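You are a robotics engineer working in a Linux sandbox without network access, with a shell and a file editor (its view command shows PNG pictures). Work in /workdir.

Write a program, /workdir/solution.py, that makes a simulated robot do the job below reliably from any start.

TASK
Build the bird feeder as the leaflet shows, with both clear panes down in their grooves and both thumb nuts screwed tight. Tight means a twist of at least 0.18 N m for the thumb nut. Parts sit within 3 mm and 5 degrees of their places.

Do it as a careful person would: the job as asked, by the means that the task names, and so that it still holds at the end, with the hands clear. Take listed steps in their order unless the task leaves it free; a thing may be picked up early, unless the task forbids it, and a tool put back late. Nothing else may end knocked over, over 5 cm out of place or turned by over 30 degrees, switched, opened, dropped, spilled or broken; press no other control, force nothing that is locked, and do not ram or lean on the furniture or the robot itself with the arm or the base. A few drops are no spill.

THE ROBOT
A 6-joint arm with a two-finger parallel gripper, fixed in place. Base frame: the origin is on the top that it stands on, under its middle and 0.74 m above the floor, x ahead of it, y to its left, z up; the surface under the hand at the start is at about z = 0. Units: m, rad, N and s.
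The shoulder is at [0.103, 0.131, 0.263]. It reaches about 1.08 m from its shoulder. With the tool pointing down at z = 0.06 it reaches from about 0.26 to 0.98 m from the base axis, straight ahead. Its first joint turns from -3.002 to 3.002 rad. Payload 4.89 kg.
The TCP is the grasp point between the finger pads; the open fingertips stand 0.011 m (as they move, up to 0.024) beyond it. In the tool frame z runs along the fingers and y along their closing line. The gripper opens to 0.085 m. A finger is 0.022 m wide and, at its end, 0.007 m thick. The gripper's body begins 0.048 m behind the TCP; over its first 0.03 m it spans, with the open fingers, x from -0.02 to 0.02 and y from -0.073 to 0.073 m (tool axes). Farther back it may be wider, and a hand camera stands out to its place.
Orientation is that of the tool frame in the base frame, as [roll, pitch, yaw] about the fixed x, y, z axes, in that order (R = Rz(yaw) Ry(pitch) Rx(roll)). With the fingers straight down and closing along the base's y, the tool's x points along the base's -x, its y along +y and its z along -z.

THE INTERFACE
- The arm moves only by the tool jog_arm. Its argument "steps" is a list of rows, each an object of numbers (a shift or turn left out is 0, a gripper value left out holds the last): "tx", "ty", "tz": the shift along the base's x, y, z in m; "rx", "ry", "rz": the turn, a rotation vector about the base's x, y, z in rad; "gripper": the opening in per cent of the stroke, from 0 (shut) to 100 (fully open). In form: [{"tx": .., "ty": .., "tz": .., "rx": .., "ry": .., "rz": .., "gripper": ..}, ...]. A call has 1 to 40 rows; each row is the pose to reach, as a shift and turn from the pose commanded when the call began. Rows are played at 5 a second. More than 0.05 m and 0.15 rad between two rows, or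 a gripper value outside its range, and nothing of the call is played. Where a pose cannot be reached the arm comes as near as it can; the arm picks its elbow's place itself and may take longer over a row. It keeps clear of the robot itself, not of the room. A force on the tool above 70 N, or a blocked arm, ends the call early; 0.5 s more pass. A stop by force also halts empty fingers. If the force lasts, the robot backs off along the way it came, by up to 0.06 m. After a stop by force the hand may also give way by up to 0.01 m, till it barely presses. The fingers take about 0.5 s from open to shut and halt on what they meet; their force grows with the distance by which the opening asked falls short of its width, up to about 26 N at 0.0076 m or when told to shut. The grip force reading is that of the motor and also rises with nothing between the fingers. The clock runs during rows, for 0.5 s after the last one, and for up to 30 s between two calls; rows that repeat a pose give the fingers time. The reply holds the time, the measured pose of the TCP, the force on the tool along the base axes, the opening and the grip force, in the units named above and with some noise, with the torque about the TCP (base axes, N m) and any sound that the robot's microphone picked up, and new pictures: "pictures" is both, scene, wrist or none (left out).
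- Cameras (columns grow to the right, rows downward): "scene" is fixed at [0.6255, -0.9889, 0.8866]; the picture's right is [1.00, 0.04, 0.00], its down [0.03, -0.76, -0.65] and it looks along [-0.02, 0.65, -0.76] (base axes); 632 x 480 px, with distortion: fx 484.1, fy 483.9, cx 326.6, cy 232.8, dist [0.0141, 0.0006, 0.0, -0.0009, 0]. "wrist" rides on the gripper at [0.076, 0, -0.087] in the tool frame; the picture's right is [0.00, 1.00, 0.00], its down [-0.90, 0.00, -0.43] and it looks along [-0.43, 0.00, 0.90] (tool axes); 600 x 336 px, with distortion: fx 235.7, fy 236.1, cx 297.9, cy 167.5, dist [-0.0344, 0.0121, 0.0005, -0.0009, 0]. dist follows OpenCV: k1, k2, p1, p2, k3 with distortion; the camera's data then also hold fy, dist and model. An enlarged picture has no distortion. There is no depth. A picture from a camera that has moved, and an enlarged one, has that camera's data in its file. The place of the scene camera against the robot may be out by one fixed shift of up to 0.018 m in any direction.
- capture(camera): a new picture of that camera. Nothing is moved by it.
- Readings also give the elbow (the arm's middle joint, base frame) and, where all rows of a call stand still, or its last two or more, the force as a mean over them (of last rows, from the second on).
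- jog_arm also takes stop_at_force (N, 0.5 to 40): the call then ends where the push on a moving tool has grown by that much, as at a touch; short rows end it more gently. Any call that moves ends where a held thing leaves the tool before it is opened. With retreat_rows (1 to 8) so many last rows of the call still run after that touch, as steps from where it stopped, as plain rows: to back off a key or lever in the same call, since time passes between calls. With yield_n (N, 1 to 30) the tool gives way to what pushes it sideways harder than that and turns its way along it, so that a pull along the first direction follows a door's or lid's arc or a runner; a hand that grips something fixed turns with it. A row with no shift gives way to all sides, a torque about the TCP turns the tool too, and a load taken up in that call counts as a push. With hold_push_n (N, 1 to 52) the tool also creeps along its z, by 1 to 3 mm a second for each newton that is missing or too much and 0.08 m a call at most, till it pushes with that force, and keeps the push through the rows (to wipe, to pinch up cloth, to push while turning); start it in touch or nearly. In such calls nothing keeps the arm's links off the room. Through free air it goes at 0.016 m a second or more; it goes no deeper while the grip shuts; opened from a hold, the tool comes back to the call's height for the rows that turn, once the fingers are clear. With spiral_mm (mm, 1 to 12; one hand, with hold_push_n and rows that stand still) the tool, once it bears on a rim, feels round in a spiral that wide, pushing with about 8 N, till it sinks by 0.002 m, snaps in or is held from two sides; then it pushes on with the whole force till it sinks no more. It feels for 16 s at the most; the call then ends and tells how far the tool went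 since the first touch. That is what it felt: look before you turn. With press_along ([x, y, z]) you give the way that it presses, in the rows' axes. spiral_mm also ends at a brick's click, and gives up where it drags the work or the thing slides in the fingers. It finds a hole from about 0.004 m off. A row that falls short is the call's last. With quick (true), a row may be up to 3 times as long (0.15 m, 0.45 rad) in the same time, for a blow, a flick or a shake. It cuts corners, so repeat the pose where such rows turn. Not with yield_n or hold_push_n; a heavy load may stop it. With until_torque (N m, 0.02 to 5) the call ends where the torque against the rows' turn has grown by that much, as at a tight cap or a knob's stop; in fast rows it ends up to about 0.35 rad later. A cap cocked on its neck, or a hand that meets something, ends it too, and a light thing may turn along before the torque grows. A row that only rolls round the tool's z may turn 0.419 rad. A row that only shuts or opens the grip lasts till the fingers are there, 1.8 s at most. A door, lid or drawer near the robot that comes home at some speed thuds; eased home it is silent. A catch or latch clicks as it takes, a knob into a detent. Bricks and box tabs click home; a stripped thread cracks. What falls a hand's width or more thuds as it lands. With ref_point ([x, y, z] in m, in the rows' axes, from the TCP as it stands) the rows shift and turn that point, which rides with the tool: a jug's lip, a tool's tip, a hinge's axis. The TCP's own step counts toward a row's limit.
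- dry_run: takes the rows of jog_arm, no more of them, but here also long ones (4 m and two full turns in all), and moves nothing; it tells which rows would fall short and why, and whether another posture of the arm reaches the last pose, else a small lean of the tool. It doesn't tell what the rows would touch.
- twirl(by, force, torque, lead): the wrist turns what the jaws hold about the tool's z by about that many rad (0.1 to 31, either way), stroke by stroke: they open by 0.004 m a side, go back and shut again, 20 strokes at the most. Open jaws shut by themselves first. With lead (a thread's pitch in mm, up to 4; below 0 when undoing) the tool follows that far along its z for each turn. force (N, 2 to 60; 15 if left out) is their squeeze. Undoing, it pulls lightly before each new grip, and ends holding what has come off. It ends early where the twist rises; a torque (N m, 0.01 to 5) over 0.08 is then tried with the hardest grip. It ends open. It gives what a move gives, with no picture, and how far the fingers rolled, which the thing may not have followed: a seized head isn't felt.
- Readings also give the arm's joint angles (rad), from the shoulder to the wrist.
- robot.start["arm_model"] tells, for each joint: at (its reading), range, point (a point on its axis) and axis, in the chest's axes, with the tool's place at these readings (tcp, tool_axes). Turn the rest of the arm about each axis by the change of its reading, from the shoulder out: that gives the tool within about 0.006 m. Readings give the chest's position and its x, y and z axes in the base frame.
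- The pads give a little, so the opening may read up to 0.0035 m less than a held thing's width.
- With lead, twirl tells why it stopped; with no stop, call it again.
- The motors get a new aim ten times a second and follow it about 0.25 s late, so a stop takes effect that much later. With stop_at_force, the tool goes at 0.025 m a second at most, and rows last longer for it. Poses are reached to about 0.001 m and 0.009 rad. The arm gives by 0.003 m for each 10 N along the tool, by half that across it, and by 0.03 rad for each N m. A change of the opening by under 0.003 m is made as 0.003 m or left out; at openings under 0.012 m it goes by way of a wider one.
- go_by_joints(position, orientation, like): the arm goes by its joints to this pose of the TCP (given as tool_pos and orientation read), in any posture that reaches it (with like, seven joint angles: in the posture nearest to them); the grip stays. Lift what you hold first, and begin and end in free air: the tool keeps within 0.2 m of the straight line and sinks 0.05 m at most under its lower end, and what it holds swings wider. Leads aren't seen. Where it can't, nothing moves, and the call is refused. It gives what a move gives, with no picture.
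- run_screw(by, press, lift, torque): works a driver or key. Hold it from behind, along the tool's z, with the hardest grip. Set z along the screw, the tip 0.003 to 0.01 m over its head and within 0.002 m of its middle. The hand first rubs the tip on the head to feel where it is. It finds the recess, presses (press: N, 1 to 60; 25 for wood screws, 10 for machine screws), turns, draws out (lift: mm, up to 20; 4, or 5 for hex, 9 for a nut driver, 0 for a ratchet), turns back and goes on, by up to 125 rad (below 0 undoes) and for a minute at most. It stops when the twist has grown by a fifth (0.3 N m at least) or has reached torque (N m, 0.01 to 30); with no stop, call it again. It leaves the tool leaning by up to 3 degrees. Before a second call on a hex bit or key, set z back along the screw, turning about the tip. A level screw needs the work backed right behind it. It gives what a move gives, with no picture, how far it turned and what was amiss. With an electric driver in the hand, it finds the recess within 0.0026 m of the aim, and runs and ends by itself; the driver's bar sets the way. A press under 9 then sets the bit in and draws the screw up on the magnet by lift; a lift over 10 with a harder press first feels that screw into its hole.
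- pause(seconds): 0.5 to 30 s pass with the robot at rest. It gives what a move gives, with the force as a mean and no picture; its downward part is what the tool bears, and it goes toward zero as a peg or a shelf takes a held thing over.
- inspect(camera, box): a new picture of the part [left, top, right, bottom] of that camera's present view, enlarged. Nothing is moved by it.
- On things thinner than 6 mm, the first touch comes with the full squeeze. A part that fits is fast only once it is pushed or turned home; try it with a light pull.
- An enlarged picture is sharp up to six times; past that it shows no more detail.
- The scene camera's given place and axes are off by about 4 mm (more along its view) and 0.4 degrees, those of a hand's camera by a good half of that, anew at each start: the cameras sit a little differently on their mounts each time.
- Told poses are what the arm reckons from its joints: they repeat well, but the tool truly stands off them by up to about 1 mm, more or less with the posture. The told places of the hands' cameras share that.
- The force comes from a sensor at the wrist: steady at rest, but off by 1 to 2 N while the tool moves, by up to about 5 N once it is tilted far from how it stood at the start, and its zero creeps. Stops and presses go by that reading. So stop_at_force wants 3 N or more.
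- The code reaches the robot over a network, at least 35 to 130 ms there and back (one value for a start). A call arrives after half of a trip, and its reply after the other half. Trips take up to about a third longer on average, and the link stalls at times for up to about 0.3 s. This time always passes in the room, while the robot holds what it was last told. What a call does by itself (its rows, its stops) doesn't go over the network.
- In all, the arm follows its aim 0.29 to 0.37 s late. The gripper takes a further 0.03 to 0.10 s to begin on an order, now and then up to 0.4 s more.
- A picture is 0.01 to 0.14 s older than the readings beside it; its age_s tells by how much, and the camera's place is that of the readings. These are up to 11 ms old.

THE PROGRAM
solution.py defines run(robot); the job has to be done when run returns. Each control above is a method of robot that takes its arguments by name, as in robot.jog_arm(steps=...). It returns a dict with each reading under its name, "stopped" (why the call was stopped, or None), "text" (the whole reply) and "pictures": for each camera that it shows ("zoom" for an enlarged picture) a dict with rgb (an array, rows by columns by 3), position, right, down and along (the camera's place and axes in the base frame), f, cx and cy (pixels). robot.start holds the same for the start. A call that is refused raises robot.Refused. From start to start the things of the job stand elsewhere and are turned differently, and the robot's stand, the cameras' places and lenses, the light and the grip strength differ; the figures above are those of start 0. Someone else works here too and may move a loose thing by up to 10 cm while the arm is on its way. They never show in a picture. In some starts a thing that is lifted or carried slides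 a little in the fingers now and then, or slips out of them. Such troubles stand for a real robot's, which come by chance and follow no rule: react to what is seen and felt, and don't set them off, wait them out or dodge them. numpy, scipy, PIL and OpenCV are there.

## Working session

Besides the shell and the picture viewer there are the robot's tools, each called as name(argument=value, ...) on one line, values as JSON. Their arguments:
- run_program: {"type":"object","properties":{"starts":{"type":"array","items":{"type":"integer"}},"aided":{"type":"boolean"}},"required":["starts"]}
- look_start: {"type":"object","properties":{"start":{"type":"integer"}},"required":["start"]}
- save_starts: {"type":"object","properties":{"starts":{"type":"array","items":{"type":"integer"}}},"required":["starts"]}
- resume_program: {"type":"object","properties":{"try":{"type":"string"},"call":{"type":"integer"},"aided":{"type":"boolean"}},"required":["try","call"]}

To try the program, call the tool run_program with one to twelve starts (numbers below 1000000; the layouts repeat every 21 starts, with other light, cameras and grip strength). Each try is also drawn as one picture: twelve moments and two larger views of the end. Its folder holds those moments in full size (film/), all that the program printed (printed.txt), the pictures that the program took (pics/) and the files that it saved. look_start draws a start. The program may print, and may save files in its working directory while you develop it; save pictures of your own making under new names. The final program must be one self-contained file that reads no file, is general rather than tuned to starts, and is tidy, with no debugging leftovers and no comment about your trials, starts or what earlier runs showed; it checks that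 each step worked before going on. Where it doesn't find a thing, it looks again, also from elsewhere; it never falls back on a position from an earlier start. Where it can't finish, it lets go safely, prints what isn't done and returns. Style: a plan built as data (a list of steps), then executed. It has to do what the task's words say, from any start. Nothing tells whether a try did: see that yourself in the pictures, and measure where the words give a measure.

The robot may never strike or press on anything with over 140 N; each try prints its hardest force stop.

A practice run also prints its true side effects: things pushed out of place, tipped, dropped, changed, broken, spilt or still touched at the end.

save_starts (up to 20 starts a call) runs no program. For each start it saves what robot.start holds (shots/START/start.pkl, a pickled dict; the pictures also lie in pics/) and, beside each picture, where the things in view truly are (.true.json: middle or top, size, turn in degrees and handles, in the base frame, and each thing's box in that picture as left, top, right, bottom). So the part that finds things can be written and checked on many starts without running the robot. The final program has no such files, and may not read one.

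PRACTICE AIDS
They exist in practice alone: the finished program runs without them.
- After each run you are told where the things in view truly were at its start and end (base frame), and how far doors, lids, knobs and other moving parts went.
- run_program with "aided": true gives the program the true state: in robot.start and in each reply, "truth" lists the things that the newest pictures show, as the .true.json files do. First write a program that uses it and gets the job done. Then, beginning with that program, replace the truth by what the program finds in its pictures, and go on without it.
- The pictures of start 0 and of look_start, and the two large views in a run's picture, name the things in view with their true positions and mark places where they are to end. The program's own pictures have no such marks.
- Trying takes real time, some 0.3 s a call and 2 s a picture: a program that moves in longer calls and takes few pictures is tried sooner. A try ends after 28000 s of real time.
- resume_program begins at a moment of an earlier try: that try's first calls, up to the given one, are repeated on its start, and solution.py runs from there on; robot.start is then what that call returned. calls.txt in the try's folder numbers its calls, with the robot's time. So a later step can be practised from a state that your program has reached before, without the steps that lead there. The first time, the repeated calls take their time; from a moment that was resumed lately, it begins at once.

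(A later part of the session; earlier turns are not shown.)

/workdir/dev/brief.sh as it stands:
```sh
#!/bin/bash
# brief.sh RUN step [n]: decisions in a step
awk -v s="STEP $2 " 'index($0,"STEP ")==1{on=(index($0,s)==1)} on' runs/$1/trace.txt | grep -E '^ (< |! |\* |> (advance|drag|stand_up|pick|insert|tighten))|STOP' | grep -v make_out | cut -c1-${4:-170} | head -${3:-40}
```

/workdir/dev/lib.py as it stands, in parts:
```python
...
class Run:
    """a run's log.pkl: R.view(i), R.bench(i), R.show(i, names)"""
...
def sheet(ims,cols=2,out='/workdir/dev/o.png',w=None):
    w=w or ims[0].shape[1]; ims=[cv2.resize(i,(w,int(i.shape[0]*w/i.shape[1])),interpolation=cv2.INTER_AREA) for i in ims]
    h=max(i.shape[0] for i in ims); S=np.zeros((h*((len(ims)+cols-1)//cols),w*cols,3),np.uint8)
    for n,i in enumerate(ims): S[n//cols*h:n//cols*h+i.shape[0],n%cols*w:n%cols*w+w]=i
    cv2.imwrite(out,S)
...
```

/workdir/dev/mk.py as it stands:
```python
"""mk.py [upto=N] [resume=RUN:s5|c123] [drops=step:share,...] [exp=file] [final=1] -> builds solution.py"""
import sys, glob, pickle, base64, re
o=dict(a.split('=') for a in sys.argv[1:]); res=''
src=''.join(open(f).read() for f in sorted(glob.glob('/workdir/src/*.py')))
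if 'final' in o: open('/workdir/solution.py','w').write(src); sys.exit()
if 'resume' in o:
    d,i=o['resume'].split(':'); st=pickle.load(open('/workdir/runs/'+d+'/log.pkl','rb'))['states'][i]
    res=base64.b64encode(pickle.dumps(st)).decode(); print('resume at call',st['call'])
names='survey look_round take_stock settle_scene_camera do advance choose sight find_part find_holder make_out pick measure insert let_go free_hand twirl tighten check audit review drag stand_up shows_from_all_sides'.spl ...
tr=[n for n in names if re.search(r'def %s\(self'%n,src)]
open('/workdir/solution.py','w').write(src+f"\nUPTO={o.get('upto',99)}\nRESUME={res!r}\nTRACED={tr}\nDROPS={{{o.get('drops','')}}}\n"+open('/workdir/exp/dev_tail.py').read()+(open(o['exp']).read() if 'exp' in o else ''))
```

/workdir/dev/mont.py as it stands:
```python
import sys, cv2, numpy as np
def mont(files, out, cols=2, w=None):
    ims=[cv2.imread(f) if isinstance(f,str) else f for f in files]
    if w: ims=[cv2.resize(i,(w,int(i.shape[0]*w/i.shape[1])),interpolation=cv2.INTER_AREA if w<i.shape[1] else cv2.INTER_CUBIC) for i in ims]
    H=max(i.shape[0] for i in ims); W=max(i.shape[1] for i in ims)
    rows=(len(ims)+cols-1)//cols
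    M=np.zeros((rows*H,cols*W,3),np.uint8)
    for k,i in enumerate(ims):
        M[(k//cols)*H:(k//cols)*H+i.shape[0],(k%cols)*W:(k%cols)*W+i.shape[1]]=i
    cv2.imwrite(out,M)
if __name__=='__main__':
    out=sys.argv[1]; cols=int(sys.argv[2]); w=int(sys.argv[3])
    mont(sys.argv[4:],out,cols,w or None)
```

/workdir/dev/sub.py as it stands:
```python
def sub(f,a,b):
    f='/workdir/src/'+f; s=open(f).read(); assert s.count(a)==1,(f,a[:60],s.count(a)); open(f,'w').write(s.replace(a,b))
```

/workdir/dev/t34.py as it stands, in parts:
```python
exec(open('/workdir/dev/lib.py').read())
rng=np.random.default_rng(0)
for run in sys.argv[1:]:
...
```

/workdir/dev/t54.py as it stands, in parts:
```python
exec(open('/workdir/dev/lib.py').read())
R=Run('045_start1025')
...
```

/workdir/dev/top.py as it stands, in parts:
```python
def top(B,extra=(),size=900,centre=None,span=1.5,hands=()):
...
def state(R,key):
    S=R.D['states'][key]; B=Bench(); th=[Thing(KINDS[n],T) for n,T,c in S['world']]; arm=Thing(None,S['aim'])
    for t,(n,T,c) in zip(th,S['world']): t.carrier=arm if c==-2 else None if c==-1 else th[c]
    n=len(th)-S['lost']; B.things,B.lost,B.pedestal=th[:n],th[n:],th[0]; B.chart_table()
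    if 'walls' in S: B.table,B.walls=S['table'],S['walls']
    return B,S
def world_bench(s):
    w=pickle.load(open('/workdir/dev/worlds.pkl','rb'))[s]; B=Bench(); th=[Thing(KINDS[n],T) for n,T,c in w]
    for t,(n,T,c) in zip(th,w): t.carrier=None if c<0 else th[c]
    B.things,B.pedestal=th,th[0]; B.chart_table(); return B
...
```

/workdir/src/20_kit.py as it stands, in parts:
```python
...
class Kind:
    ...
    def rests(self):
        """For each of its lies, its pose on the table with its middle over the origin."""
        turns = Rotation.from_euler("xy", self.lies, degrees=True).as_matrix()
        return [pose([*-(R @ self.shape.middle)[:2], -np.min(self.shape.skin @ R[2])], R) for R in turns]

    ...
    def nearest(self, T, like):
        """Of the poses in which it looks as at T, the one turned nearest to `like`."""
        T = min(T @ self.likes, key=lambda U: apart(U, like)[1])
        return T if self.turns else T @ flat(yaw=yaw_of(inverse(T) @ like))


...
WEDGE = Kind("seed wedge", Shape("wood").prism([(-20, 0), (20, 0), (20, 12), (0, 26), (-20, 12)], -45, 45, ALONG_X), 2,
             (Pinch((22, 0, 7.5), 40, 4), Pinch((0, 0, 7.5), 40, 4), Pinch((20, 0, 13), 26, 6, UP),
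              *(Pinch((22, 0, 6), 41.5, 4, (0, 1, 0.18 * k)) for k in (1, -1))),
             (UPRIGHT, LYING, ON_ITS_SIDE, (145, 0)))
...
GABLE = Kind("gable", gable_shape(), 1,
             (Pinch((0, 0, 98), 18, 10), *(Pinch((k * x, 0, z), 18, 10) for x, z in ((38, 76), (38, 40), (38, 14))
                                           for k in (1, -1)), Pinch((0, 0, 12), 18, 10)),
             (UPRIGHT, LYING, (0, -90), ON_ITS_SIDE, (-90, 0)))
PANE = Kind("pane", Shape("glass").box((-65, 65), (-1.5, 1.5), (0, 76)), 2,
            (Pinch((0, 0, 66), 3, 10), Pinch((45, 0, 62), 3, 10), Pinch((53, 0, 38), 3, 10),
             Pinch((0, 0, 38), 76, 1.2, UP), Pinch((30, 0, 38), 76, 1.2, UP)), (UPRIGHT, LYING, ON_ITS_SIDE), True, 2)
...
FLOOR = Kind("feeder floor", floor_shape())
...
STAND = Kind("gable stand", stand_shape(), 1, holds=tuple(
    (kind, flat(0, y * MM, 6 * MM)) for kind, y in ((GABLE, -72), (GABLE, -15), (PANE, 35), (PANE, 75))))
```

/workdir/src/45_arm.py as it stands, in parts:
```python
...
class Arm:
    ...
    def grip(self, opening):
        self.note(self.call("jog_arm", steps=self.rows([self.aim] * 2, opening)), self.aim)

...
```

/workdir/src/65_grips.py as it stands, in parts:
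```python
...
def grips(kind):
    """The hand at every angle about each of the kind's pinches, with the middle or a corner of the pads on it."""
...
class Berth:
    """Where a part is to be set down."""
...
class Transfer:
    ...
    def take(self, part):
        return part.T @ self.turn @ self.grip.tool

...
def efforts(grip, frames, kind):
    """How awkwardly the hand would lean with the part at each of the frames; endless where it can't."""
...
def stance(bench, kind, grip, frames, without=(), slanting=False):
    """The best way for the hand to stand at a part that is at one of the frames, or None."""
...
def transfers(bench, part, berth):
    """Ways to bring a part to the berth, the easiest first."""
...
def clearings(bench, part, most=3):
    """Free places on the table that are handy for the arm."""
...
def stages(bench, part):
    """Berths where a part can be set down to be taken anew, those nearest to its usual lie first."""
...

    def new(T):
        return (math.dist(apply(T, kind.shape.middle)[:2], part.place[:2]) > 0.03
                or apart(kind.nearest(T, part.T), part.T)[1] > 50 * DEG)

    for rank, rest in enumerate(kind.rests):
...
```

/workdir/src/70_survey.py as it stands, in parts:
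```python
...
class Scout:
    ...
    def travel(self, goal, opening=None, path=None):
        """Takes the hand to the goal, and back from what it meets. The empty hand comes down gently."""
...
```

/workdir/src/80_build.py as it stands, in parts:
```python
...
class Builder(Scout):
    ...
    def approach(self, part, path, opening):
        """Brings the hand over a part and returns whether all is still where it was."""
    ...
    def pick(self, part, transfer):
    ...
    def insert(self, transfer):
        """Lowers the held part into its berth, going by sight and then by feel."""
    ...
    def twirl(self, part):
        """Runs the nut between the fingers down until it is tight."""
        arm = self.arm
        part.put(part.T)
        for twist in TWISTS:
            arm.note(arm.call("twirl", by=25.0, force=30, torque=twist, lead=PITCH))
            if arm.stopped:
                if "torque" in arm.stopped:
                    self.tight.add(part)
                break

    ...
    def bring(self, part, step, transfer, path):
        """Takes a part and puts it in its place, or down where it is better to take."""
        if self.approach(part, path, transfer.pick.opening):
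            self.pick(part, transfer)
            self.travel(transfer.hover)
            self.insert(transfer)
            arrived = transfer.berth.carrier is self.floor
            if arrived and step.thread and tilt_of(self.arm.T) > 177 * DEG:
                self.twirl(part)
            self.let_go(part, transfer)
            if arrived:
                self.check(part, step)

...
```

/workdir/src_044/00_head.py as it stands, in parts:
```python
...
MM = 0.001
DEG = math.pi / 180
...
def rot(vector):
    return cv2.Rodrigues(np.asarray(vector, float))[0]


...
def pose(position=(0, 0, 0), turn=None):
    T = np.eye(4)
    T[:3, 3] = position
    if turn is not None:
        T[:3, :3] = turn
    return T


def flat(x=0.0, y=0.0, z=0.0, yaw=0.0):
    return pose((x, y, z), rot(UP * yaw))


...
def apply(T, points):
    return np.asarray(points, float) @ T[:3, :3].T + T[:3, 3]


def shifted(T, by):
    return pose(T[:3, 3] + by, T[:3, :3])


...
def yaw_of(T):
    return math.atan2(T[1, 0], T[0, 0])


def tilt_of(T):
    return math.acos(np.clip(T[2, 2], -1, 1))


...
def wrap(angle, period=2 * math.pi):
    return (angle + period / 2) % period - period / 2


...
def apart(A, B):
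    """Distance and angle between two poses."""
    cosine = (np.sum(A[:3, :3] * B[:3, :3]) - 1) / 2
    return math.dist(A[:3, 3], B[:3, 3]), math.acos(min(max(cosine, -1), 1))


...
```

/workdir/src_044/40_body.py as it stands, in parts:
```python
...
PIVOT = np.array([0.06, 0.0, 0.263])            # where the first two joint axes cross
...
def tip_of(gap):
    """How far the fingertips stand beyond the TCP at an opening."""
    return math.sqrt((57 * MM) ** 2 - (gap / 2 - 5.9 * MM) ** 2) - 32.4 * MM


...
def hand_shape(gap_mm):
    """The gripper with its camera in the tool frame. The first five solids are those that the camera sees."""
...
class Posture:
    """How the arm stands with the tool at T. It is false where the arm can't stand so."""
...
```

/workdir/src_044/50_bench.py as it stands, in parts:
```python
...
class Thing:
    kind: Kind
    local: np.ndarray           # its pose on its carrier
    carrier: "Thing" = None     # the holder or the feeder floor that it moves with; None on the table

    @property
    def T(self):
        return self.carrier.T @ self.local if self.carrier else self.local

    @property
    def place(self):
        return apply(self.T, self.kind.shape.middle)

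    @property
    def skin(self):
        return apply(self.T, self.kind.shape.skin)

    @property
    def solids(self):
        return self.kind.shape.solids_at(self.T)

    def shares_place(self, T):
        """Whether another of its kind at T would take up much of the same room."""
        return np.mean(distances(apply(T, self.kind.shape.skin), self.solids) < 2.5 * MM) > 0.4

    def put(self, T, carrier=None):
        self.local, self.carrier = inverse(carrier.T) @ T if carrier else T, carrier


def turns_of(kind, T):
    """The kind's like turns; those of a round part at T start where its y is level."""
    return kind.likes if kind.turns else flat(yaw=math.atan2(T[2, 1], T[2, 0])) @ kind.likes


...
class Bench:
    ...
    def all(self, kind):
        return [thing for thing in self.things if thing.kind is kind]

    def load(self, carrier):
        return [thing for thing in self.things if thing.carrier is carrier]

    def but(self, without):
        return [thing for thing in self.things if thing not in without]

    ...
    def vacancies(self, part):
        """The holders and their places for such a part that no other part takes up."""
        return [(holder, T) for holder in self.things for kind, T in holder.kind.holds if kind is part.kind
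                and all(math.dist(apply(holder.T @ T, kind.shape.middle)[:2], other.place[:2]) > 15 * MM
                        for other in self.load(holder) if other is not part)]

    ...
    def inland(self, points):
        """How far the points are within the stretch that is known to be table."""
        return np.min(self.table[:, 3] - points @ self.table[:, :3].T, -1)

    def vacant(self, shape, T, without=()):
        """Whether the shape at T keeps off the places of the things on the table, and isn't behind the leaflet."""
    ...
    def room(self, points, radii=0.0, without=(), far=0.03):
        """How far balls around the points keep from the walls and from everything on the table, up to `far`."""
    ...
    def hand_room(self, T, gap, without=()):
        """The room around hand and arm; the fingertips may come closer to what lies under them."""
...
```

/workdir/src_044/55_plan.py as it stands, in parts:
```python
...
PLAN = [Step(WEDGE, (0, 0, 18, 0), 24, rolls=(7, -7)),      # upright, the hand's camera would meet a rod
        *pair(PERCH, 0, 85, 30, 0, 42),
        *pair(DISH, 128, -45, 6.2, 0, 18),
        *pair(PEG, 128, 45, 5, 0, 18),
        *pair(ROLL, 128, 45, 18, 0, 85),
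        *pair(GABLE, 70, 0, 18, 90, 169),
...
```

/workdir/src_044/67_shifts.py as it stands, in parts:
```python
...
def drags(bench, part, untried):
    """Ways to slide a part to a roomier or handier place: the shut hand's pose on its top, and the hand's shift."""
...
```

```bash
cd /workdir; cat > dev/t55.py <<'EOF'
"""t55.py seed n steps worlds... : chains of regrips from random lies"""
exec(open('/workdir/dev/lib.py').read())
from collections import Counter
rng=np.random.default_rng(int(sys.argv[1])); N=int(sys.argv[2]); steps=[int(k) for k in sys.argv[3].split(',')]
def at_step(s,k):
    B=world_bench(s); F=B.all(FLOOR)[0]; used=[]
    for step in PLAN[:k+1]:
        part=min((p for p in B.all(step.kind) if p not in used),key=lambda p:math.dist(p.place,F.place)); used.append(part)
        if step is not PLAN[k]: part.put(F.T@step.seat,F)
    return B,F,part
def chain_of(B,F,part,step):
    part.past=[]; log=[]
    for n in range(9):
        t=next((t for b in chain([Berth(F,step.settings,step.travel)],stages(B,part)) for t in transfers(B,part,b)),None)
        if not t:
            d=not part.carrier and next(drags(B,part,lambda T:True),None)
            if not d: return 'X%d'%n,log
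            part.put(shifted(part.T,d[1])); log.append('drag'); continue
        if t.berth.carrier is F: return n,log
        part.past.append(part.T)
        part.put(t.berth.T@t.seat,t.berth.carrier); log.append('%d,%d z%.0f'%(*(part.place[:2]*1000),part.T[2,2]))
    return 'L',log
res={}; t0=time.time()
for k in steps:
  step=PLAN[k]; kind=step.kind
  for r,rest in enumerate(kind.rests):
    if kind is GABLE and r in (3,4): continue
    c=Counter(); t0=time.time()
    for s in map(int,sys.argv[4:]):
        B,F,part=at_step(s,k); home=part.place
        for _ in range(N):
            for _ in range(300):
                u=rng.uniform(0,1); p=home*(1-u)+F.place*u+rng.normal(0,.06,3)
                T=flat(p[0],p[1],0,rng.uniform(0,7))@rest
                if B.room(apply(T,kind.shape.skin),0.0,(part,))>5*MM and B.inland(T[:3,3])>-.02 and B.vacant(kind.shape,T,(part,)): break
            else: continue
            part.put(T); out,log=chain_of(B,F,part,step); c[out]+=1
            if out=='L' and c[out]<2: print('    ',s,log)
    print(kind.name,kind.lies[r],dict(sorted(c.items(),key=lambda kv:str(kv[0]))),'%.0fs'%(time.time()-t0),flush=True)
EOF
python3 - <<'EOF'
import pickle; print(sorted(pickle.load(open('/workdir/dev/worlds.pkl','rb'))))
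EOF
(timeout 550 python3 dev/t55.py 1 2 16,14 $(seq 0 19) > dev/a.txt 2>&1 &) ; timeout 550 python3 dev/t55.py 1 2 3,7,5 $(seq 0 19) > dev/b.txt 2>&1; sleep 5; cat dev/a.txt dev/b.txt
```

```text
[0, 1, 2, 3, 4, 5, 6, 7, 8, 9, 10, 11, 12, 13, 14, 15, 16, 17, 18, 19]
thumb nut (0, 0) {0: 40} 2s
thumb nut (0, 90) {0: 35, 1: 5} 17s
     15 ['576,120 z-1', '576,120 z0', '576,119 z0', '576,120 z0', '576,119 z0', '576,120 z0', '576,119 z0', '576,120 z0', '576,119 z0']
thumb nut (180, 0) {1: 27, 2: 7, 3: 2, 'L': 4} 38s
washer (0, 0) {0: 40} 2s
washer (0, 90) {0: 32, 1: 7, 2: 1} 22s
water dish (0, 0) {0: 40} 5s
     0 ['536,116 z0', '552,128 z0', '552,128 z0', '552,128 z0', '552,128 z0', '552,128 z0', '552,128 z0', '552,128 z0', '552,128 z0']
water dish (0, 90) {0: 32, 1: 5, 2: 2, 'L': 1} 67s
     0 ['536,116 z0', '552,128 z0', '552,128 z0', '552,128 z0', '552,128 z0', '552,128 z0', '552,128 z0', '552,128 z0', '552,128 z0']
water dish (180, 0) {1: 30, 2: 3, 3: 3, 'L': 4} 123s
suet roll (0, 0) {0: 40} 2s
suet roll (0, 90) {0: 40} 9s
suet peg (0, 0) {0: 40} 2s
suet peg (0, 90) {0: 36, 1: 3, 2: 1} 11s
```

```bash
cd /workdir; grep -n "import" src/00_head.py; python3 - <<'EOF'
exec(open('/workdir/dev/sub.py').read())
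sub('65_grips.py','''    def new(T):
        return (math.dist(apply(T, kind.shape.middle)[:2], part.place[:2]) > 0.03
                or apart(kind.nearest(T, part.T), part.T)[1] > 50 * DEG)
''','''    def new(T):
        return all(math.dist(apply(T, kind.shape.middle)[:2], apply(U, kind.shape.middle)[:2]) > 0.03
                   or apart(kind.nearest(T, U), U)[1] > 50 * DEG for U in (part.T, *part.past))
''')
sub('50_bench.py','''    carrier: "Thing" = None     # the holder or the feeder floor that it moves with; None on the table
''','''    carrier: "Thing" = None     # the holder or the feeder floor that it moves with; None on the table
    past: tuple = ()            # its latest poses from which no grip led straight to its place
''')
sub('50_bench.py','''        part.put(part.T)
        self.things = self.but([part])
''','''        part.put(part.T)
        part.past = ()
        self.things = self.but([part])
''')
sub('80_build.py','''        if self.approach(part, path, transfer.pick.opening):
            self.pick(part, transfer)
            self.travel(transfer.hover)
            self.insert(transfer)
            arrived = transfer.berth.carrier is self.floor
''','''        if self.approach(part, path, transfer.pick.opening):
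            arrived = transfer.berth.carrier is self.floor
            part.past = () if arrived else (*part.past, part.T)
            self.pick(part, transfer)
            self.travel(transfer.hover)
            self.insert(transfer)
''')
EOF
(timeout 550 python3 dev/t55.py 1 2 16,14 $(seq 0 19) > dev/a.txt 2>&1 &) ; timeout 550 python3 dev/t55.py 1 2 3 $(seq 0 19) > dev/b.txt 2>&1; sleep 5; cat dev/a.txt dev/b.txt
```

```text
2:import copy
3:import math
4:from dataclasses import dataclass
5:from functools import cache, cached_property
6:from itertools import chain, islice, product
8:import cv2
9:import numpy as np
10:from scipy import ndimage
11:from scipy.spatial.transform import Rotation
thumb nut (0, 0) {0: 40} 2s
thumb nut (0, 90) {0: 35, 1: 5} 18s
thumb nut (180, 0) {1: 27, 2: 7, 3: 4, 5: 2} 35s
washer (0, 0) {0: 40} 2s
washer (0, 90) {0: 32, 1: 7, 2: 1} 23s
water dish (0, 0) {0: 40} 5s
water dish (0, 90) {0: 32, 1: 5, 2: 2, 4: 1} 62s
water dish (180, 0) {1: 30, 2: 3, 3: 6, 5: 1} 78s
```

```bash
cd /workdir; python3 dev/mk.py resume=044_start1025:c440; (nohup python3 dev/t55.py 1 1 0,1,13,9 $(seq 0 19) > dev/a.txt 2>&1 &) ; (nohup python3 dev/t55.py 1 1 11 $(seq 0 19) > dev/b.txt 2>&1 &)
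```

```text
resume at call 440
```

resume_program(try="044_start1025", call=440, aided=true)

```text
start 1025: the program ran to its end; ended at 1386 s after 167 calls; force stops 0; side effects: none; picture: runs/046_start1025/film.png
truly, at the start (base frame, m): feeder floor middle [0.255, 0.544, 0.085], turned 44.0 degrees; gable middle [0.055, 0.329, 0.061], turned -67.0 degrees; hopper pane middle [0.089, 0.247, 0.044], turned 23.0 degrees; perch middle [0.431, 0.423, 0.02], turned 37.0 degrees; suet peg middle [0.562, 0.539, 0.045], turned 76.0 degrees; suet roll middle [0.661, 0.645, 0.023], turned 150.0 degrees; water dish middle [0.258, 0.229, 0.017], turned -93.0 degrees; sealing washer middle [0.64, 0.717, 0.005], turned 91.0 degrees; gable middle [0.033, 0.381, 0.061], turned -67.0 degrees; hopper pane middle [0.074, 0.284, 0.044], turned 23.0 degrees; perch middle [0.404, 0.458, 0.02], turned 37.0 degrees; suet peg middle [0.515, 0.551, 0.045], turned 76.0 degrees; suet roll middle [0.503, 0.674, 0.023], turned 107.0 degrees; water dish middle [0.198, 0.149, 0.017], turned 18.0 degrees; sealing washer middle [0.468, 0.618, 0.005], turned 110.0 degrees; seed wedge middle [0.363, 0.32, 0.013], turned -36.0 degrees
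truly, at the end (base frame, m): feeder floor middle [0.253, 0.541, 0.085], turned 45.0 degrees; gable middle [0.203, 0.492, 0.073], turned 44.0 degrees; perch middle [0.313, 0.482, 0.036], turned 45.0 degrees; suet peg middle [0.193, 0.419, 0.046], turned 96.0 degrees; suet roll middle [0.194, 0.419, 0.041], turned 176.0 degrees; water dish middle [0.375, 0.599, 0.023], turned -71.0 degrees; sealing washer middle [0.203, 0.492, 0.152], turned 115.0 degrees; gable middle [0.302, 0.591, 0.073], turned -135.0 degrees; perch middle [0.194, 0.602, 0.036], turned 45.0 degrees; suet peg middle [0.312, 0.663, 0.046], turned 103.0 degrees; suet roll middle [0.312, 0.663, 0.041], turned 123.0 degrees; water dish middle [0.13, 0.483, 0.023], turned 100.0 degrees; sealing washer middle [0.302, 0.59, 0.152], turned 117.0 degrees; feeder roof middle [0.253, 0.542, 0.119], turned 45.0 degrees; thumb nut middle [0.303, 0.59, 0.165], turned -128.0 degrees; thumb nut middle [0.203, 0.492, 0.165], turned 79.0 degrees
left [] t=1386
```

```bash
cd /workdir; bash dev/brief.sh 046_start1025 16 40 170; cat dev/a.txt dev/b.txt; rm -rf src_046; cp -r src src_046
```

```text
 > advance thumb nut thumb nut c440
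 < found [516.3 765.6  15.2] [80.56, -160.96, 0.0] 
 > advance thumb nut thumb nut c464
 < choose cost 8.1 pinch (0, 0, 8) lean 60 open 43 berth table
 > pick thumb nut  
 > insert  
   #481 jog_arm n=11 stop_a=6 d=[  0.    0.  -14.9] t=860 at [-104.   505.4   29.8] F=[-1.7  0.7 -0.8] tq=[0.11, -0.21, -0.12] gap=26.8 g=42 STOP stopped in row 9 (touch)
 > advance thumb nut thumb nut c483
 < choose cost 0.2 pinch (0, 0, 11) lean 0 open 43 berth table
 > pick thumb nut  
 > insert  
   #499 jog_arm n=11 stop_a=6 d=[ -0.1  -0.  -15. ] t=888 at [-106.1  521.7   33.5] F=[-1.   0.5  1.1] tq=[-0.08, -0.13, 0.03] gap=26.4 g=43 STOP stopped in row 9 (touch)
 > advance thumb nut thumb nut c501
 < choose cost 0.4 pinch (0, 0, 11) lean 0 open 43 berth table
 > pick thumb nut  
 > insert  
   #517 jog_arm n=11 stop_a=6 d=[  0.  -0. -15.] t=918 at [-100.8  522.3   32.7] F=[-0.9  0.5  0.5] tq=[-0.1, -0.1, 0.04] gap=26.8 g=43 STOP stopped in row 10 (touch)
 > advance thumb nut thumb nut c519
 < choose cost 9.1 pinch (0, 0, 11) lean 27 open 43 berth feeder floor
 > advance thumb nut thumb nut c526
 < choose cost 12.2 pinch (0, 0, 8) lean 27 open 43 berth feeder floor
 > pick thumb nut  
 > insert  
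   #544 jog_arm n=13 stop_a=6 d=[  0.    0.  -16.2] t=967 at [296.8 571.7 178. ] F=[-2.7 -0.8 -4.1] tq=[0.46, -0.34, -0.46] gap=26.4 g=43 STOP stopped in row 11 (touch)
   #545 jog_arm n=11 stop_a=6 d=[-0.2 -0.  -5.5] t=969 at [297.2 571.8 177.9] F=[-1.6 -0.7 -3. ] tq=[0.41, -0.35, -0.49] gap=26.4 g=42 STOP stopped in row 7 (touch)
   #549 jog_arm n=2 hold_p=12,spiral=3 d=[0. 0. 0.] t=979 at [297.6 572.  174.5] F=[-2.9 -0.5 -1.5] tq=[0.38, -0.35, -0.38] gap=26.4 g=43 STOP the tool went since the fir
 < check  [ 0.2 -0.1  7.8] [-0.02, -0.01, -0.0]
 > advance thumb nut thumb nut c554
 > tighten thumb nut 
   #560 twirl n=0 by=25.0,force=30,torque=0.25,lead=1.25 d=[0 0 0] t=1154 at [303.2 592.2 185.8] F=[-0.5  0.2 -0.6] tq=[-0.06, -0.07, 0.04] gap=39.6 g=0 STOP fingers roll
 < check  [ 0.3 -0.1  0.1] [-0.36, 0.84, 0.0]
seed wedge (0, 0) {0: 19, 1: 1} 6s
seed wedge (0, 90) {1: 18, 2: 2} 86s
seed wedge (90, 0) {2: 14, 3: 4, 4: 1, 5: 1} 84s
     0 ['536,116 z-1', '536,116 z-1', '536,116 z-1', '356,-408 z-1', '356,-408 z-1', '356,-408 z-1', '356,-408 z-1', '356,-408 z-1', '424,-356 z-1']
seed wedge (145, 0) {'L': 17, 'X1': 3} 181s
perch (0, 90) {0: 17, 1: 2, 'X0': 1} 12s
roof (0, 0) {0: 18, 1: 2} 2s
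gable (0, 0) {0: 20} 3s
gable (0, 90) {0: 19, 1: 1} 4s
gable (0, -90) {0: 12, 1: 8} 19s
pane (0, 0) {0: 20} 5s
pane (0, 90) {0: 16, 1: 4} 53s
     3 ['345,-106 z0', '472,104 z-0', '472,104 z0', '472,104 z-0', '328,-320 z0', '328,-320 z-0', '328,-320 z0', '272,-256 z-0', '272,-256 z0']
pane (90, 0) {1: 5, 2: 6, 3: 3, 'L': 5} 191s
```

```bash
cd /workdir; cat > dev/t56.py <<'EOF'
src=open('/workdir/dev/t55.py').read()
sys_argv=None
exec(src.split("res={}")[0].replace("rng=np.random.default_rng(int(sys.argv[1])); N=int(sys.argv[2]); steps=[int(k) for k in sys.argv[3].split(',')]","rng=np.random.default_rng(0)"))
for s in map(int,sys.argv[2:]):
    k=int(sys.argv[1]); B,F,part=at_step(s,k); step=PLAN[k]; St=B.all(STAND)[0]
    out=St.place-PIVOT; txt='%d stand r=%.2f az %.0f slot dir rel %.0f:'%(s,math.hypot(*out[:2]),math.atan2(out[1],out[0])/DEG,wrap(yaw_of(St.T)-math.atan2(out[1],out[0]),math.pi)/DEG)
    part.put(part.T); place=next(clearings(B,part))
    ok=[]
    for yaw in range(0,180,30):
        part.put(flat(*place,yaw*DEG)@PANE.rests[2])
        for holder,T in B.vacancies(part):
            t=next(transfers(B,part,Berth(holder,[T@PANE.rests[1]],20*MM)),None)
            ok.append('%.0f'%t.cost if t else '-')
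    txt+=' flat->end '+' '.join(ok); ok=[]
    for holder,T in B.vacancies(part):
        part.put(holder.T@T@PANE.rests[1],holder)
        for b in (Berth(F,step.settings,step.travel),Berth(holder,[T],20*MM)):
            t=next(transfers(B,part,b),None); ok.append('%.0f'%t.cost if t else '-')
    print(txt,'| end->floor/slot',' '.join(ok),flush=True)
EOF
(timeout 500 python3 dev/t56.py 11 $(seq 0 9) > dev/a.txt 2>&1 &) ; timeout 500 python3 dev/t56.py 11 $(seq 10 19) > dev/b.txt 2>&1; sleep 20; cat dev/a.txt dev/b.txt; cat src/40_body.py; ls runs | grep -E "start63|start67"
```

```text
0 stand r=0.32 az -2 slot dir rel -22: flat->end 9 9 10 11 9 9 | end->floor/slot - 8
1 stand r=0.32 az -16 slot dir rel -51: flat->end 10 10 10 10 10 10 | end->floor/slot 8 8
2 stand r=0.27 az -22 slot dir rel 7: flat->end 10 10 9 9 9 9 | end->floor/slot - 7
3 stand r=0.32 az -15 slot dir rel -38: flat->end 10 10 10 10 - 10 | end->floor/slot - -
4 stand r=0.29 az -13 slot dir rel -38: flat->end 10 10 9 9 10 9 | end->floor/slot - -
5 stand r=0.33 az 86 slot dir rel -35: flat->end 9 9 9 10 10 10 | end->floor/slot - -
6 stand r=0.30 az -19 slot dir rel -30: flat->end 10 10 10 10 10 10 | end->floor/slot - -
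7 stand r=0.29 az -11 slot dir rel -26: flat->end 10 10 9 9 9 9 | end->floor/slot - 8
8 stand r=0.29 az -22 slot dir rel -48: flat->end 10 10 9 9 9 9 | end->floor/slot 8 8
9 stand r=0.29 az -14 slot dir rel -2: flat->end 9 10 9 9 9 9 | end->floor/slot 9 7
10 stand r=0.30 az -21 slot dir rel -16: flat->end 10 10 10 10 10 10 | end->floor/slot - 14
11 stand r=0.34 az -11 slot dir rel -47: flat->end 10 10 9 9 9 9 | end->floor/slot - 8
12 stand r=0.30 az 1 slot dir rel -15: flat->end 10 10 10 10 10 9 | end->floor/slot 8 8
13 stand r=0.27 az -31 slot dir rel -12: flat->end 9 9 10 10 10 9 | end->floor/slot 8 8
14 stand r=0.27 az -37 slot dir rel -3: flat->end 10 10 10 10 10 10 | end->floor/slot - 14
15 stand r=0.29 az -22 slot dir rel -27: flat->end 9 9 10 10 9 9 | end->floor/slot - -
16 stand r=0.36 az -20 slot dir rel -42: flat->end 10 10 10 11 10 10 | end->floor/slot - 8
17 stand r=0.31 az 90 slot dir rel -67: flat->end 10 9 9 9 9 9 | end->floor/slot 8 7
18 stand r=0.29 az -36 slot dir rel -9: flat->end 10 10 10 10 10 9 | end->floor/slot - 8
19 stand r=0.31 az -30 slot dir rel -3: flat->end 10 10 10 10 9 10 | end->floor/slot - 8


# ---------------------------------------------------------------- the robot's body

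STROKE = 85 * MM
PIVOT = np.array([0.06, 0.0, 0.263])            # where the first two joint axes cross
UPPER_ARM, FOREARM, SIDESTEP, WRIST, HAND = 0.425, 0.392, 0.134, 0.1, 0.242
PEDESTAL = Kind("robot's stand", Shape().cylinder((0, 0), 128, 0, 20).box((-135, 152), (-222, 137), (68, 102))
                .cylinder((60, 0), 80, 102, 330))


def tip_of(gap):
    """How far the fingertips stand beyond the TCP at an opening."""
    return math.sqrt((57 * MM) ** 2 - (gap / 2 - 5.9 * MM) ** 2) - 32.4 * MM


def fingertips(gap):
    """Points on the ends of the fingers, a little back from the faces of the pads."""
    return np.array([(x * MM, k * (gap / 2 + y * MM), tip_of(gap)) for x in (-11, 0, 11) for y in (2, 7.5)
                     for k in (1, -1)])


@cache
def hand_shape(gap_mm):
    """The gripper with its camera in the tool frame. The first five solids are those that the camera sees."""
    half, tip = gap_mm / 2, tip_of(gap_mm * MM) / MM
    s = Shape()
    for k in (1, -1):
        finger = [(half, tip - 38), (half + 12.5, tip - 38), (half + 12.5, tip - 19), (half + 7.5, tip), (half, tip)]
        links = [(12, -85), (66 + half / 6, -85), (66 + half / 6, -60), (half + 34, tip - 46), (half + 14, tip - 34),
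                 (half + 2, tip - 38)]
        for corners, width in ((finger, 11), (links, 19.5)):
            s.prism([(k * y, z) for y, z in corners][::k], -width, width, ALONG_X)
    s.prism([(-38, -84), (38, -84), (38, -68), (19, -48), (-19, -48), (-38, -68)], -20, 20, ALONG_X)
    s.box((-54, -30), (-18, 18), (-120, -84)).cylinder((0, 0), 38, -200, -84)
    s.prism([(73, -116), (96, -105), (85, -83), (62, -94)], -14, 14, ALONG_Y)
    return s.prism([(37, -127), (68, -112), (68, -103), (37, -117)], -6, 6, ALONG_Y)


@cache
def link_shape(length_mm, radius_mm):
    return Shape().cylinder((0, 0), radius_mm, -radius_mm, length_mm + radius_mm)


class Posture:
    """How the arm stands with the tool at T. It is false where the arm can't stand so."""

    def __init__(self, T):
        self.T, self.wrist = T, T[:3, 3] - HAND * T[:3, 2]
        radius = max(math.hypot(*(self.wrist - PIVOT)[:2]), SIDESTEP)
        self.swing = math.atan2(*(self.wrist - PIVOT)[1::-1]) - math.asin(SIDESTEP / radius)
        self.ahead, self.side = heading(self.swing), heading(self.swing + math.pi / 2)
        self.link = unit((T[:3, 2] @ self.ahead) * UP - T[2, 2] * self.ahead)
        self.knuckle = self.wrist - WRIST * self.link - SIDESTEP * self.side
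        out = self.knuckle - PIVOT
        self.bend = math.acos(min(max((out @ out - UPPER_ARM ** 2 - FOREARM ** 2) / (2 * UPPER_ARM * FOREARM), -1), 1))
        self.rise = math.atan2(out[2], out @ self.ahead)
        self.rise += math.atan2(FOREARM * math.sin(self.bend), UPPER_ARM + FOREARM * math.cos(self.bend))
        self.roll = math.atan2(T[:3, 1] @ self.link, -T[:3, 0] @ self.link)
        steepest = np.interp(self.swing / DEG, (20, 35, 70, 95), (150, 105, 105, 96)) * DEG
        self.spare = min(radius - min(max(0.645 - self.wrist[2], 0.21), 0.295), 0.4 * (steepest - self.rise),
                         math.hypot(*(T[:3, 3] - PIVOT)[:2]) - 0.125)

    def __bool__(self):
        return bool(self.spare > 0 and 0.15 < self.bend < 2.8 and abs(self.roll) < 3.02 and abs(self.swing) < 2.9)

    def strain(self):
        """Grows toward the ends of the arm's range."""
        return (12 * max(0.5 - self.bend, 0) + 0.2 * abs(self.roll) + 4 * max(abs(self.roll) - 2.7, 0)
                + 60 * max(0.02 - self.spare, 0))

    def links(self):
        """Ends and radius of each link."""
        elbow = PIVOT + UPPER_ARM * (self.ahead * math.cos(self.rise) + UP * math.sin(self.rise))
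        aside, down = SIDESTEP * self.side, self.T[:3, 2]
        return ((PIVOT + aside, elbow + aside, 0.062), (elbow + aside, elbow, 0.065), (elbow, self.knuckle, 0.05),
                (self.knuckle, self.knuckle + aside, 0.05),
                (self.knuckle + aside - 0.02 * self.link, self.wrist, 0.048),
                (self.wrist - 0.02 * down, self.wrist + 0.06 * down, 0.048))

    def balls(self):
        """Centres and radii that cover the links."""
        balls = np.vstack([np.linspace([*a, size], [*b, size], int(math.dist(a, b) / 0.04) + 2)
                           for a, b, size in self.links()])
        return balls[:, :3], balls[:, 3]

    def solids(self):
        found = []
        for a, b, size in self.links():
            across = unit(np.cross(b - a, (0.6, 0.3, 0.1)))
            T = pose(a, np.column_stack([across, np.cross(unit(b - a), across), unit(b - a)]))
            found.append(link_shape(round(math.dist(a, b) / MM), size / MM + 8).solids_at(T))
        return np.concatenate(found)
029_start63
029_start67
035_start63
036_start63
037_start63
039_start67
040_start67
```

```bash
cd /workdir; cat > dev/t57.py <<'EOF'
src=open('/workdir/dev/t55.py').read()
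exec(src.split("res={}")[0].replace("rng=np.random.default_rng(int(sys.argv[1])); N=int(sys.argv[2]); steps=[int(k) for k in sys.argv[3].split(',')]","rng=np.random.default_rng(0)"))
for s in map(int,sys.argv[2:]):
  for k in map(int,sys.argv[1].split(',')):
    B,F,part=at_step(s,k); step=PLAN[k]; St=B.all(STAND)[0]; part.put(part.T)
    for holder,T in B.vacancies(part):
        ok=[]
        for x in (-30,0,30):
            part.put(holder.T@T@flat(x*MM)@PANE.rests[1],holder)
            turns=turns_of(PANE,part.T); here=part.T@turns
            seats=np.concatenate([holder.T@T@turns]); np_=npt=nb=0
            for g in grips(PANE):
                if g.pinch.width>10: continue
                if efforts(g,here,PANE).min()<np.inf and efforts(g,seats,PANE).min()<np.inf:
                    a=stance(B,PANE,g,here); b=stance(B,PANE,g,seats,(part,)); a2=stance(B,PANE,g,here,slanting=True)
                    np_+=bool(a); npt+=bool(b); nb+=bool(a and b)+100*bool(a2 and b)
            ok.append('x%d r%.2f pick %d put %d both %d;'%(x,math.hypot(*(part.place-PIVOT)[:2]),np_,npt,nb))
        print(s,k,'slot y%.0f'%(T[1,3]*1000),' '.join(ok),flush=True)
EOF
(timeout 500 python3 dev/t57.py 11,12 3 4 10 > dev/a.txt 2>&1 &) ; timeout 500 python3 dev/t57.py 11,12 5 6 15 > dev/b.txt 2>&1; sleep 10; cat dev/a.txt dev/b.txt; bash dev/brief.sh 037_start63 0 30 150
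```

```text
3 11 slot y35 x-30 r0.33 pick 152 put 84 both 0; x0 r0.30 pick 154 put 84 both 0; x30 r0.28 pick 146 put 84 both 0;
3 12 slot y35 x-30 r0.33 pick 154 put 166 both 0; x0 r0.30 pick 156 put 166 both 0; x30 r0.28 pick 164 put 166 both 0;
3 12 slot y75 x-30 r0.31 pick 175 put 196 both 0; x0 r0.29 pick 166 put 196 both 0; x30 r0.26 pick 172 put 196 both 0;
4 11 slot y35 x-30 r0.30 pick 120 put 66 both 0; x0 r0.27 pick 127 put 66 both 0; x30 r0.25 pick 131 put 66 both 0;
4 12 slot y35 x-30 r0.30 pick 122 put 124 both 0; x0 r0.27 pick 127 put 124 both 0; x30 r0.25 pick 135 put 124 both 0;
4 12 slot y75 x-30 r0.28 pick 172 put 185 both 0; x0 r0.25 pick 166 put 185 both 0; x30 r0.23 pick 168 put 185 both 0;
10 11 slot y35 x-30 r0.32 pick 191 put 113 both 303; x0 r0.29 pick 209 put 113 both 202; x30 r0.27 pick 224 put 113 both 505;
10 12 slot y35 x-30 r0.32 pick 193 put 199 both 303; x0 r0.29 pick 209 put 199 both 202; x30 r0.27 pick 228 put 199 both 707;
5 11 slot y35 x-30 r0.34 pick 116 put 61 both 0; x0 r0.31 pick 123 put 61 both 0; x30 r0.28 pick 125 put 61 both 0;
5 12 slot y35 x-30 r0.34 pick 117 put 112 both 0; x0 r0.31 pick 123 put 112 both 0; x30 r0.28 pick 129 put 112 both 0;
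5 12 slot y75 x-30 r0.32 pick 130 put 141 both 0; x0 r0.29 pick 130 put 141 both 0; x30 r0.26 pick 146 put 141 both 0;
6 11 slot y35 x-30 r0.31 pick 106 put 57 both 0; x0 r0.28 pick 120 put 57 both 0; x30 r0.26 pick 125 put 57 both 0;
6 12 slot y35 x-30 r0.31 pick 106 put 99 both 0; x0 r0.28 pick 120 put 99 both 0; x30 r0.26 pick 127 put 99 both 0;
6 12 slot y75 x-30 r0.30 pick 156 put 184 both 101; x0 r0.27 pick 166 put 184 both 0; x30 r0.24 pick 188 put 184 both 202;
15 11 slot y35 x-30 r0.30 pick 146 put 77 both 0; x0 r0.28 pick 154 put 77 both 0; x30 r0.25 pick 149 put 77 both 0;
15 12 slot y35 x-30 r0.30 pick 149 put 164 both 0; x0 r0.28 pick 156 put 164 both 0; x30 r0.25 pick 165 put 164 both 0;
15 12 slot y75 x-30 r0.29 pick 259 put 309 both 10807; x0 r0.26 pick 267 put 309 both 12120; x30 r0.24 pick 273 put 309 both 12423;
 > advance seed wedge seed wedge c65
 < choose cost 12.4 pinch (22, 0, 6) lean 25 open 58 berth table
 > pick seed wedge  
 > insert  
   #81 jog_arm n=11 stop_a=6 d=[  0.  -0. -15.] t=153 at [511.  129.2  34.2] F=[ 2.6 -1.4  1. ] tq=[0.15, 0.25, 0.2] gap=41.3 g=24 STOP stopped in row
 > advance seed wedge seed wedge c83
 < choose cost 13.4 pinch (22, 0, 6) lean 38 open 58 berth table
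 > pick seed wedge  
   #95 jog_arm n=31  d=[ 7.5  4.3 63.2] t=176 at [508.8 132.9 100.2] F=[ 0.8 -1.1  0.1] tq=[0.23, 0.11, 0.07] gap=0.0 g=18 STOP stopped in row 7: the 
 ! advance: the seed wedge left the fingers
 > advance seed wedge seed wedge c96
 < found [517.1 112.1  21.3] [87.49, 128.32, 40.46] 
 > advance seed wedge seed wedge c114
 < choose cost 12.8 pinch (22, 0, 6) lean 25 open 58 berth table
 > pick seed wedge  
 > insert  
   #130 jog_arm n=11 stop_a=6 d=[  0.   0. -15.] t=232 at [533.2 141.1  35.5] F=[ 0.6 -0.8  1.2] tq=[0.17, -0.03, 0.07] gap=40.8 g=24 STOP stopped in 
   #131 jog_arm n=12 stop_a=6 d=[-0.2  0.4 -6. ] t=234 at [533.1 141.2  35.5] F=[ 0.7 -1.1  1.2] tq=[0.21, -0.02, 0.1] gap=40.8 g=24 STOP stopped in r
 > advance seed wedge seed wedge c133
 < choose cost 12.2 pinch (22, 0, 6) lean 25 open 58 berth table
 > pick seed wedge  
 > insert  
   #148 jog_arm n=11 stop_a=6 d=[  0.1  -0.1 -15. ] t=256 at [510.1 128.9  35.2] F=[ 2.2 -2.   0.6] tq=[0.28, 0.21, 0.25] gap=40.8 g=24 STOP stopped i
 > advance seed wedge seed wedge c150
 < choose cost 13.4 pinch (22, 0, 6) lean 38 open 58 berth table
 > pick seed wedge  
 > insert  
   #165 jog_arm n=11 stop_a=6 d=[  0.    0.1 -15.1] t=283 at [515.9 138.1  71.9] F=[ 1.8 -1.5  0.5] tq=[0.22, 0.09, 0.01] gap=41.3 g=23 STOP stopped i
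 > advance seed wedge seed wedge c167
 < choose cost 11.9 pinch (22, 0, 7.5) lean 22 open 56 berth table
```

```bash
cd /workdir; cat > dev/t58.py <<'EOF'
src=open('/workdir/dev/t55.py').read()
exec(src.split("res={}")[0].replace("rng=np.random.default_rng(int(sys.argv[1])); N=int(sys.argv[2]); steps=[int(k) for k in sys.argv[3].split(',')]","rng=np.random.default_rng(0)"))
ims=[]
for s in map(int,sys.argv[2:]):
    k=int(sys.argv[1]); B,F,part=at_step(s,k); step=PLAN[k]; St=B.all(STAND)[0]; part.put(part.T)
    holder,T=B.vacancies(part)[0]; U=holder.T@T
    if U[:3,0]@(U[:3,3]-PIVOT)<0: U=U@flat(yaw=math.pi)
    for name,P,pt in (('end',U@PANE.rests[1],(0,0,.12)),('upright',U,(0,0,.066)),('upr+45',U,(.045,0,.062)),('upr-45',U,(-.045,0,.062))):
      part.put(P,holder)
      for cam in (0,1):
        row=''
        for lean in np.arange(-67.5,68,7.5):
            H=U@pose(pt,rot((0,lean*DEG,0))@rot((math.pi,0,0))@rot((0,0,math.pi*cam)))@pose((0,0,.006-tip_of(.003)))
            p=Posture(H)
            row+=('s' if p.spare<=0 else 'r' if abs(p.roll)>3.02 else 'b') if not p else '.' if B.hand_room(H,.012,(part,))>2*MM else 'h' if B.room(apply(H,hand_shape(12).skin),0.,(part,))<2*MM else 'a'
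        print(s,'%-8s'%name,'cam',cam,row)
    ims.append(top(B,centre=(.4,.0) if s!=5 else (.1,.4),size=450,span=1.1))
sheet(ims,3)
EOF
python3 dev/t58.py 11 3 4 6 15 5 0
cat > dev/t59.py <<'EOF'
exec(open('/workdir/dev/lib.py').read())
R=Run('037_start63')
for key in ('c83','c150'):
    B,S=state(R,key); part=B.all(WEDGE)[0]; print(part.T[:3,:3],part.place)
    for n,b in enumerate(stages(B,part)):
        t=next(transfers(B,part,b),None); print(n,b.seats[0][2,:3],t and (t.cost,t.grip.pinch,tilt_of(t.take(part))/DEG))
        if n>5: break
EOF
python3 dev/t59.py
```

```text
3 end      cam 0 ssssssss.rrrrrrrrrr
3 end      cam 1 ssssssss...........
3 upright  cam 0 sssssssssrrrrrrrrrr
3 upright  cam 1 sssssssss.......hhh
3 upr+45   cam 0 ssssssssrrrrrrrrrrr
3 upr+45   cam 1 ssssssss.........hh
3 upr-45   cam 0 ssssssssssrrrrrrrrr
3 upr-45   cam 1 ssssssssss.....hhhh
4 end      cam 0 sssssssssrrrrrrrrrr
4 end      cam 1 sssssssss.........a
4 upright  cam 0 ssssssssssrrrrrrrrr
4 upright  cam 1 ssssssssss......hhh
4 upr+45   cam 0 sssssssssrrrrrrrrrr
4 upr+45   cam 1 sssssssss......aahh
4 upr-45   cam 0 ssssssssssssrrrrrrr
4 upr-45   cam 1 ssssssssssss...hhhh
6 end      cam 0 sssssssssrrrrrrrrrr
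6 end      cam 1 sssssssss.........h
6 upright  cam 0 ssssssssssrrrrrrrrr
6 upright  cam 1 ssssssssss.....ahhh
6 upr+45   cam 0 sssssssssrrrrrrrrrr
6 upr+45   cam 1 sssssssss......hhhh
6 upr-45   cam 0 sssssssssssrrrrrrrr
6 upr-45   cam 1 sssssssssss....hhhh
15 end      cam 0 sssssssss..rrrrrrrr
15 end      cam 1 sssssssss..........
15 upright  cam 0 ssssssssss.rrrrrrrr
15 upright  cam 1 ssssssssss......hhh
15 upr+45   cam 0 sssssssss.rrrrrrrrr
15 upr+45   cam 1 sssssssss.......hhh
15 upr-45   cam 0 sssssssssss.rrrrrrr
15 upr-45   cam 1 sssssssssss....hhhh
5 end      cam 0 ssssssssrrrrrrrrrrr
5 end      cam 1 ssssssss..........a
5 upright  cam 0 sssssssssrrrrrrrrrr
5 upright  cam 1 sssssssss.......hhh
5 upr+45   cam 0 ssssssssrrrrrrrrrrr
5 upr+45   cam 1 ssssssss.......ahhh
5 upr-45   cam 0 ssssssssssrrrrrrrrr
5 upr-45   cam 1 ssssssssss.....hhhh
0 end      cam 0 ssssssss........rrr
0 end      cam 1 ssssssss..........a
0 upright  cam 0 sssssssss.......rrr
0 upright  cam 1 sssssssss.......hhh
0 upr+45   cam 0 ssssssss.......rrrr
0 upr+45   cam 1 ssssssss.......aaah
0 upr-45   cam 0 sssssssssss....hrrr
0 upr-45   cam 1 sssssssssss....hhhh
[[-0.5   0.71  0.5 ]
 [ 0.87  0.41  0.29]
 [-0.    0.58 -0.82]] [0.53 0.12 0.01]
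0 [0. 0. 1.] None
1 [0. 0. 1.] None
2 [0. 0. 1.] None
3 [-1.  0.  0.] (np.float64(13.352661277240696), Pinch(point=(22, 0, 6), width=41.5, depth=4, axis=(0, 1, 0.18)), 141.64104783426103)
4 [-1.  0.  0.] (np.float64(12.603275682053301), Pinch(point=(22, 0, 6), width=41.5, depth=4, axis=(0, 1, 0.18)), 146.80363546726986)
5 [-1.  0.  0.] (np.float64(12.603726048197746), Pinch(point=(22, 0, 6), width=41.5, depth=4, axis=(0, 1, 0.18)), 146.80363546726986)
6 [0. 1. 0.] None
[[-0.5   0.71  0.5 ]
 [ 0.86  0.41  0.29]
 [-0.    0.58 -0.82]] [0.53 0.12 0.01]
0 [0. 0. 1.] None
1 [0. 0. 1.] None
2 [0. 0. 1.] None
3 [-1.  0.  0.] (np.float64(13.38771814422807), Pinch(point=(22, 0, 6), width=41.5, depth=4, axis=(0, 1, 0.18)), 141.63312962674794)
4 [-1.  0.  0.] (np.float64(12.636675800627927), Pinch(point=(22, 0, 6), width=41.5, depth=4, axis=(0, 1, 0.18)), 146.8065133562169)
5 [-1.  0.  0.] (np.float64(12.637126166772372), Pinch(point=(22, 0, 6), width=41.5, depth=4, axis=(0, 1, 0.18)), 146.8065133562169)
6 [0. 1. 0.] None
```

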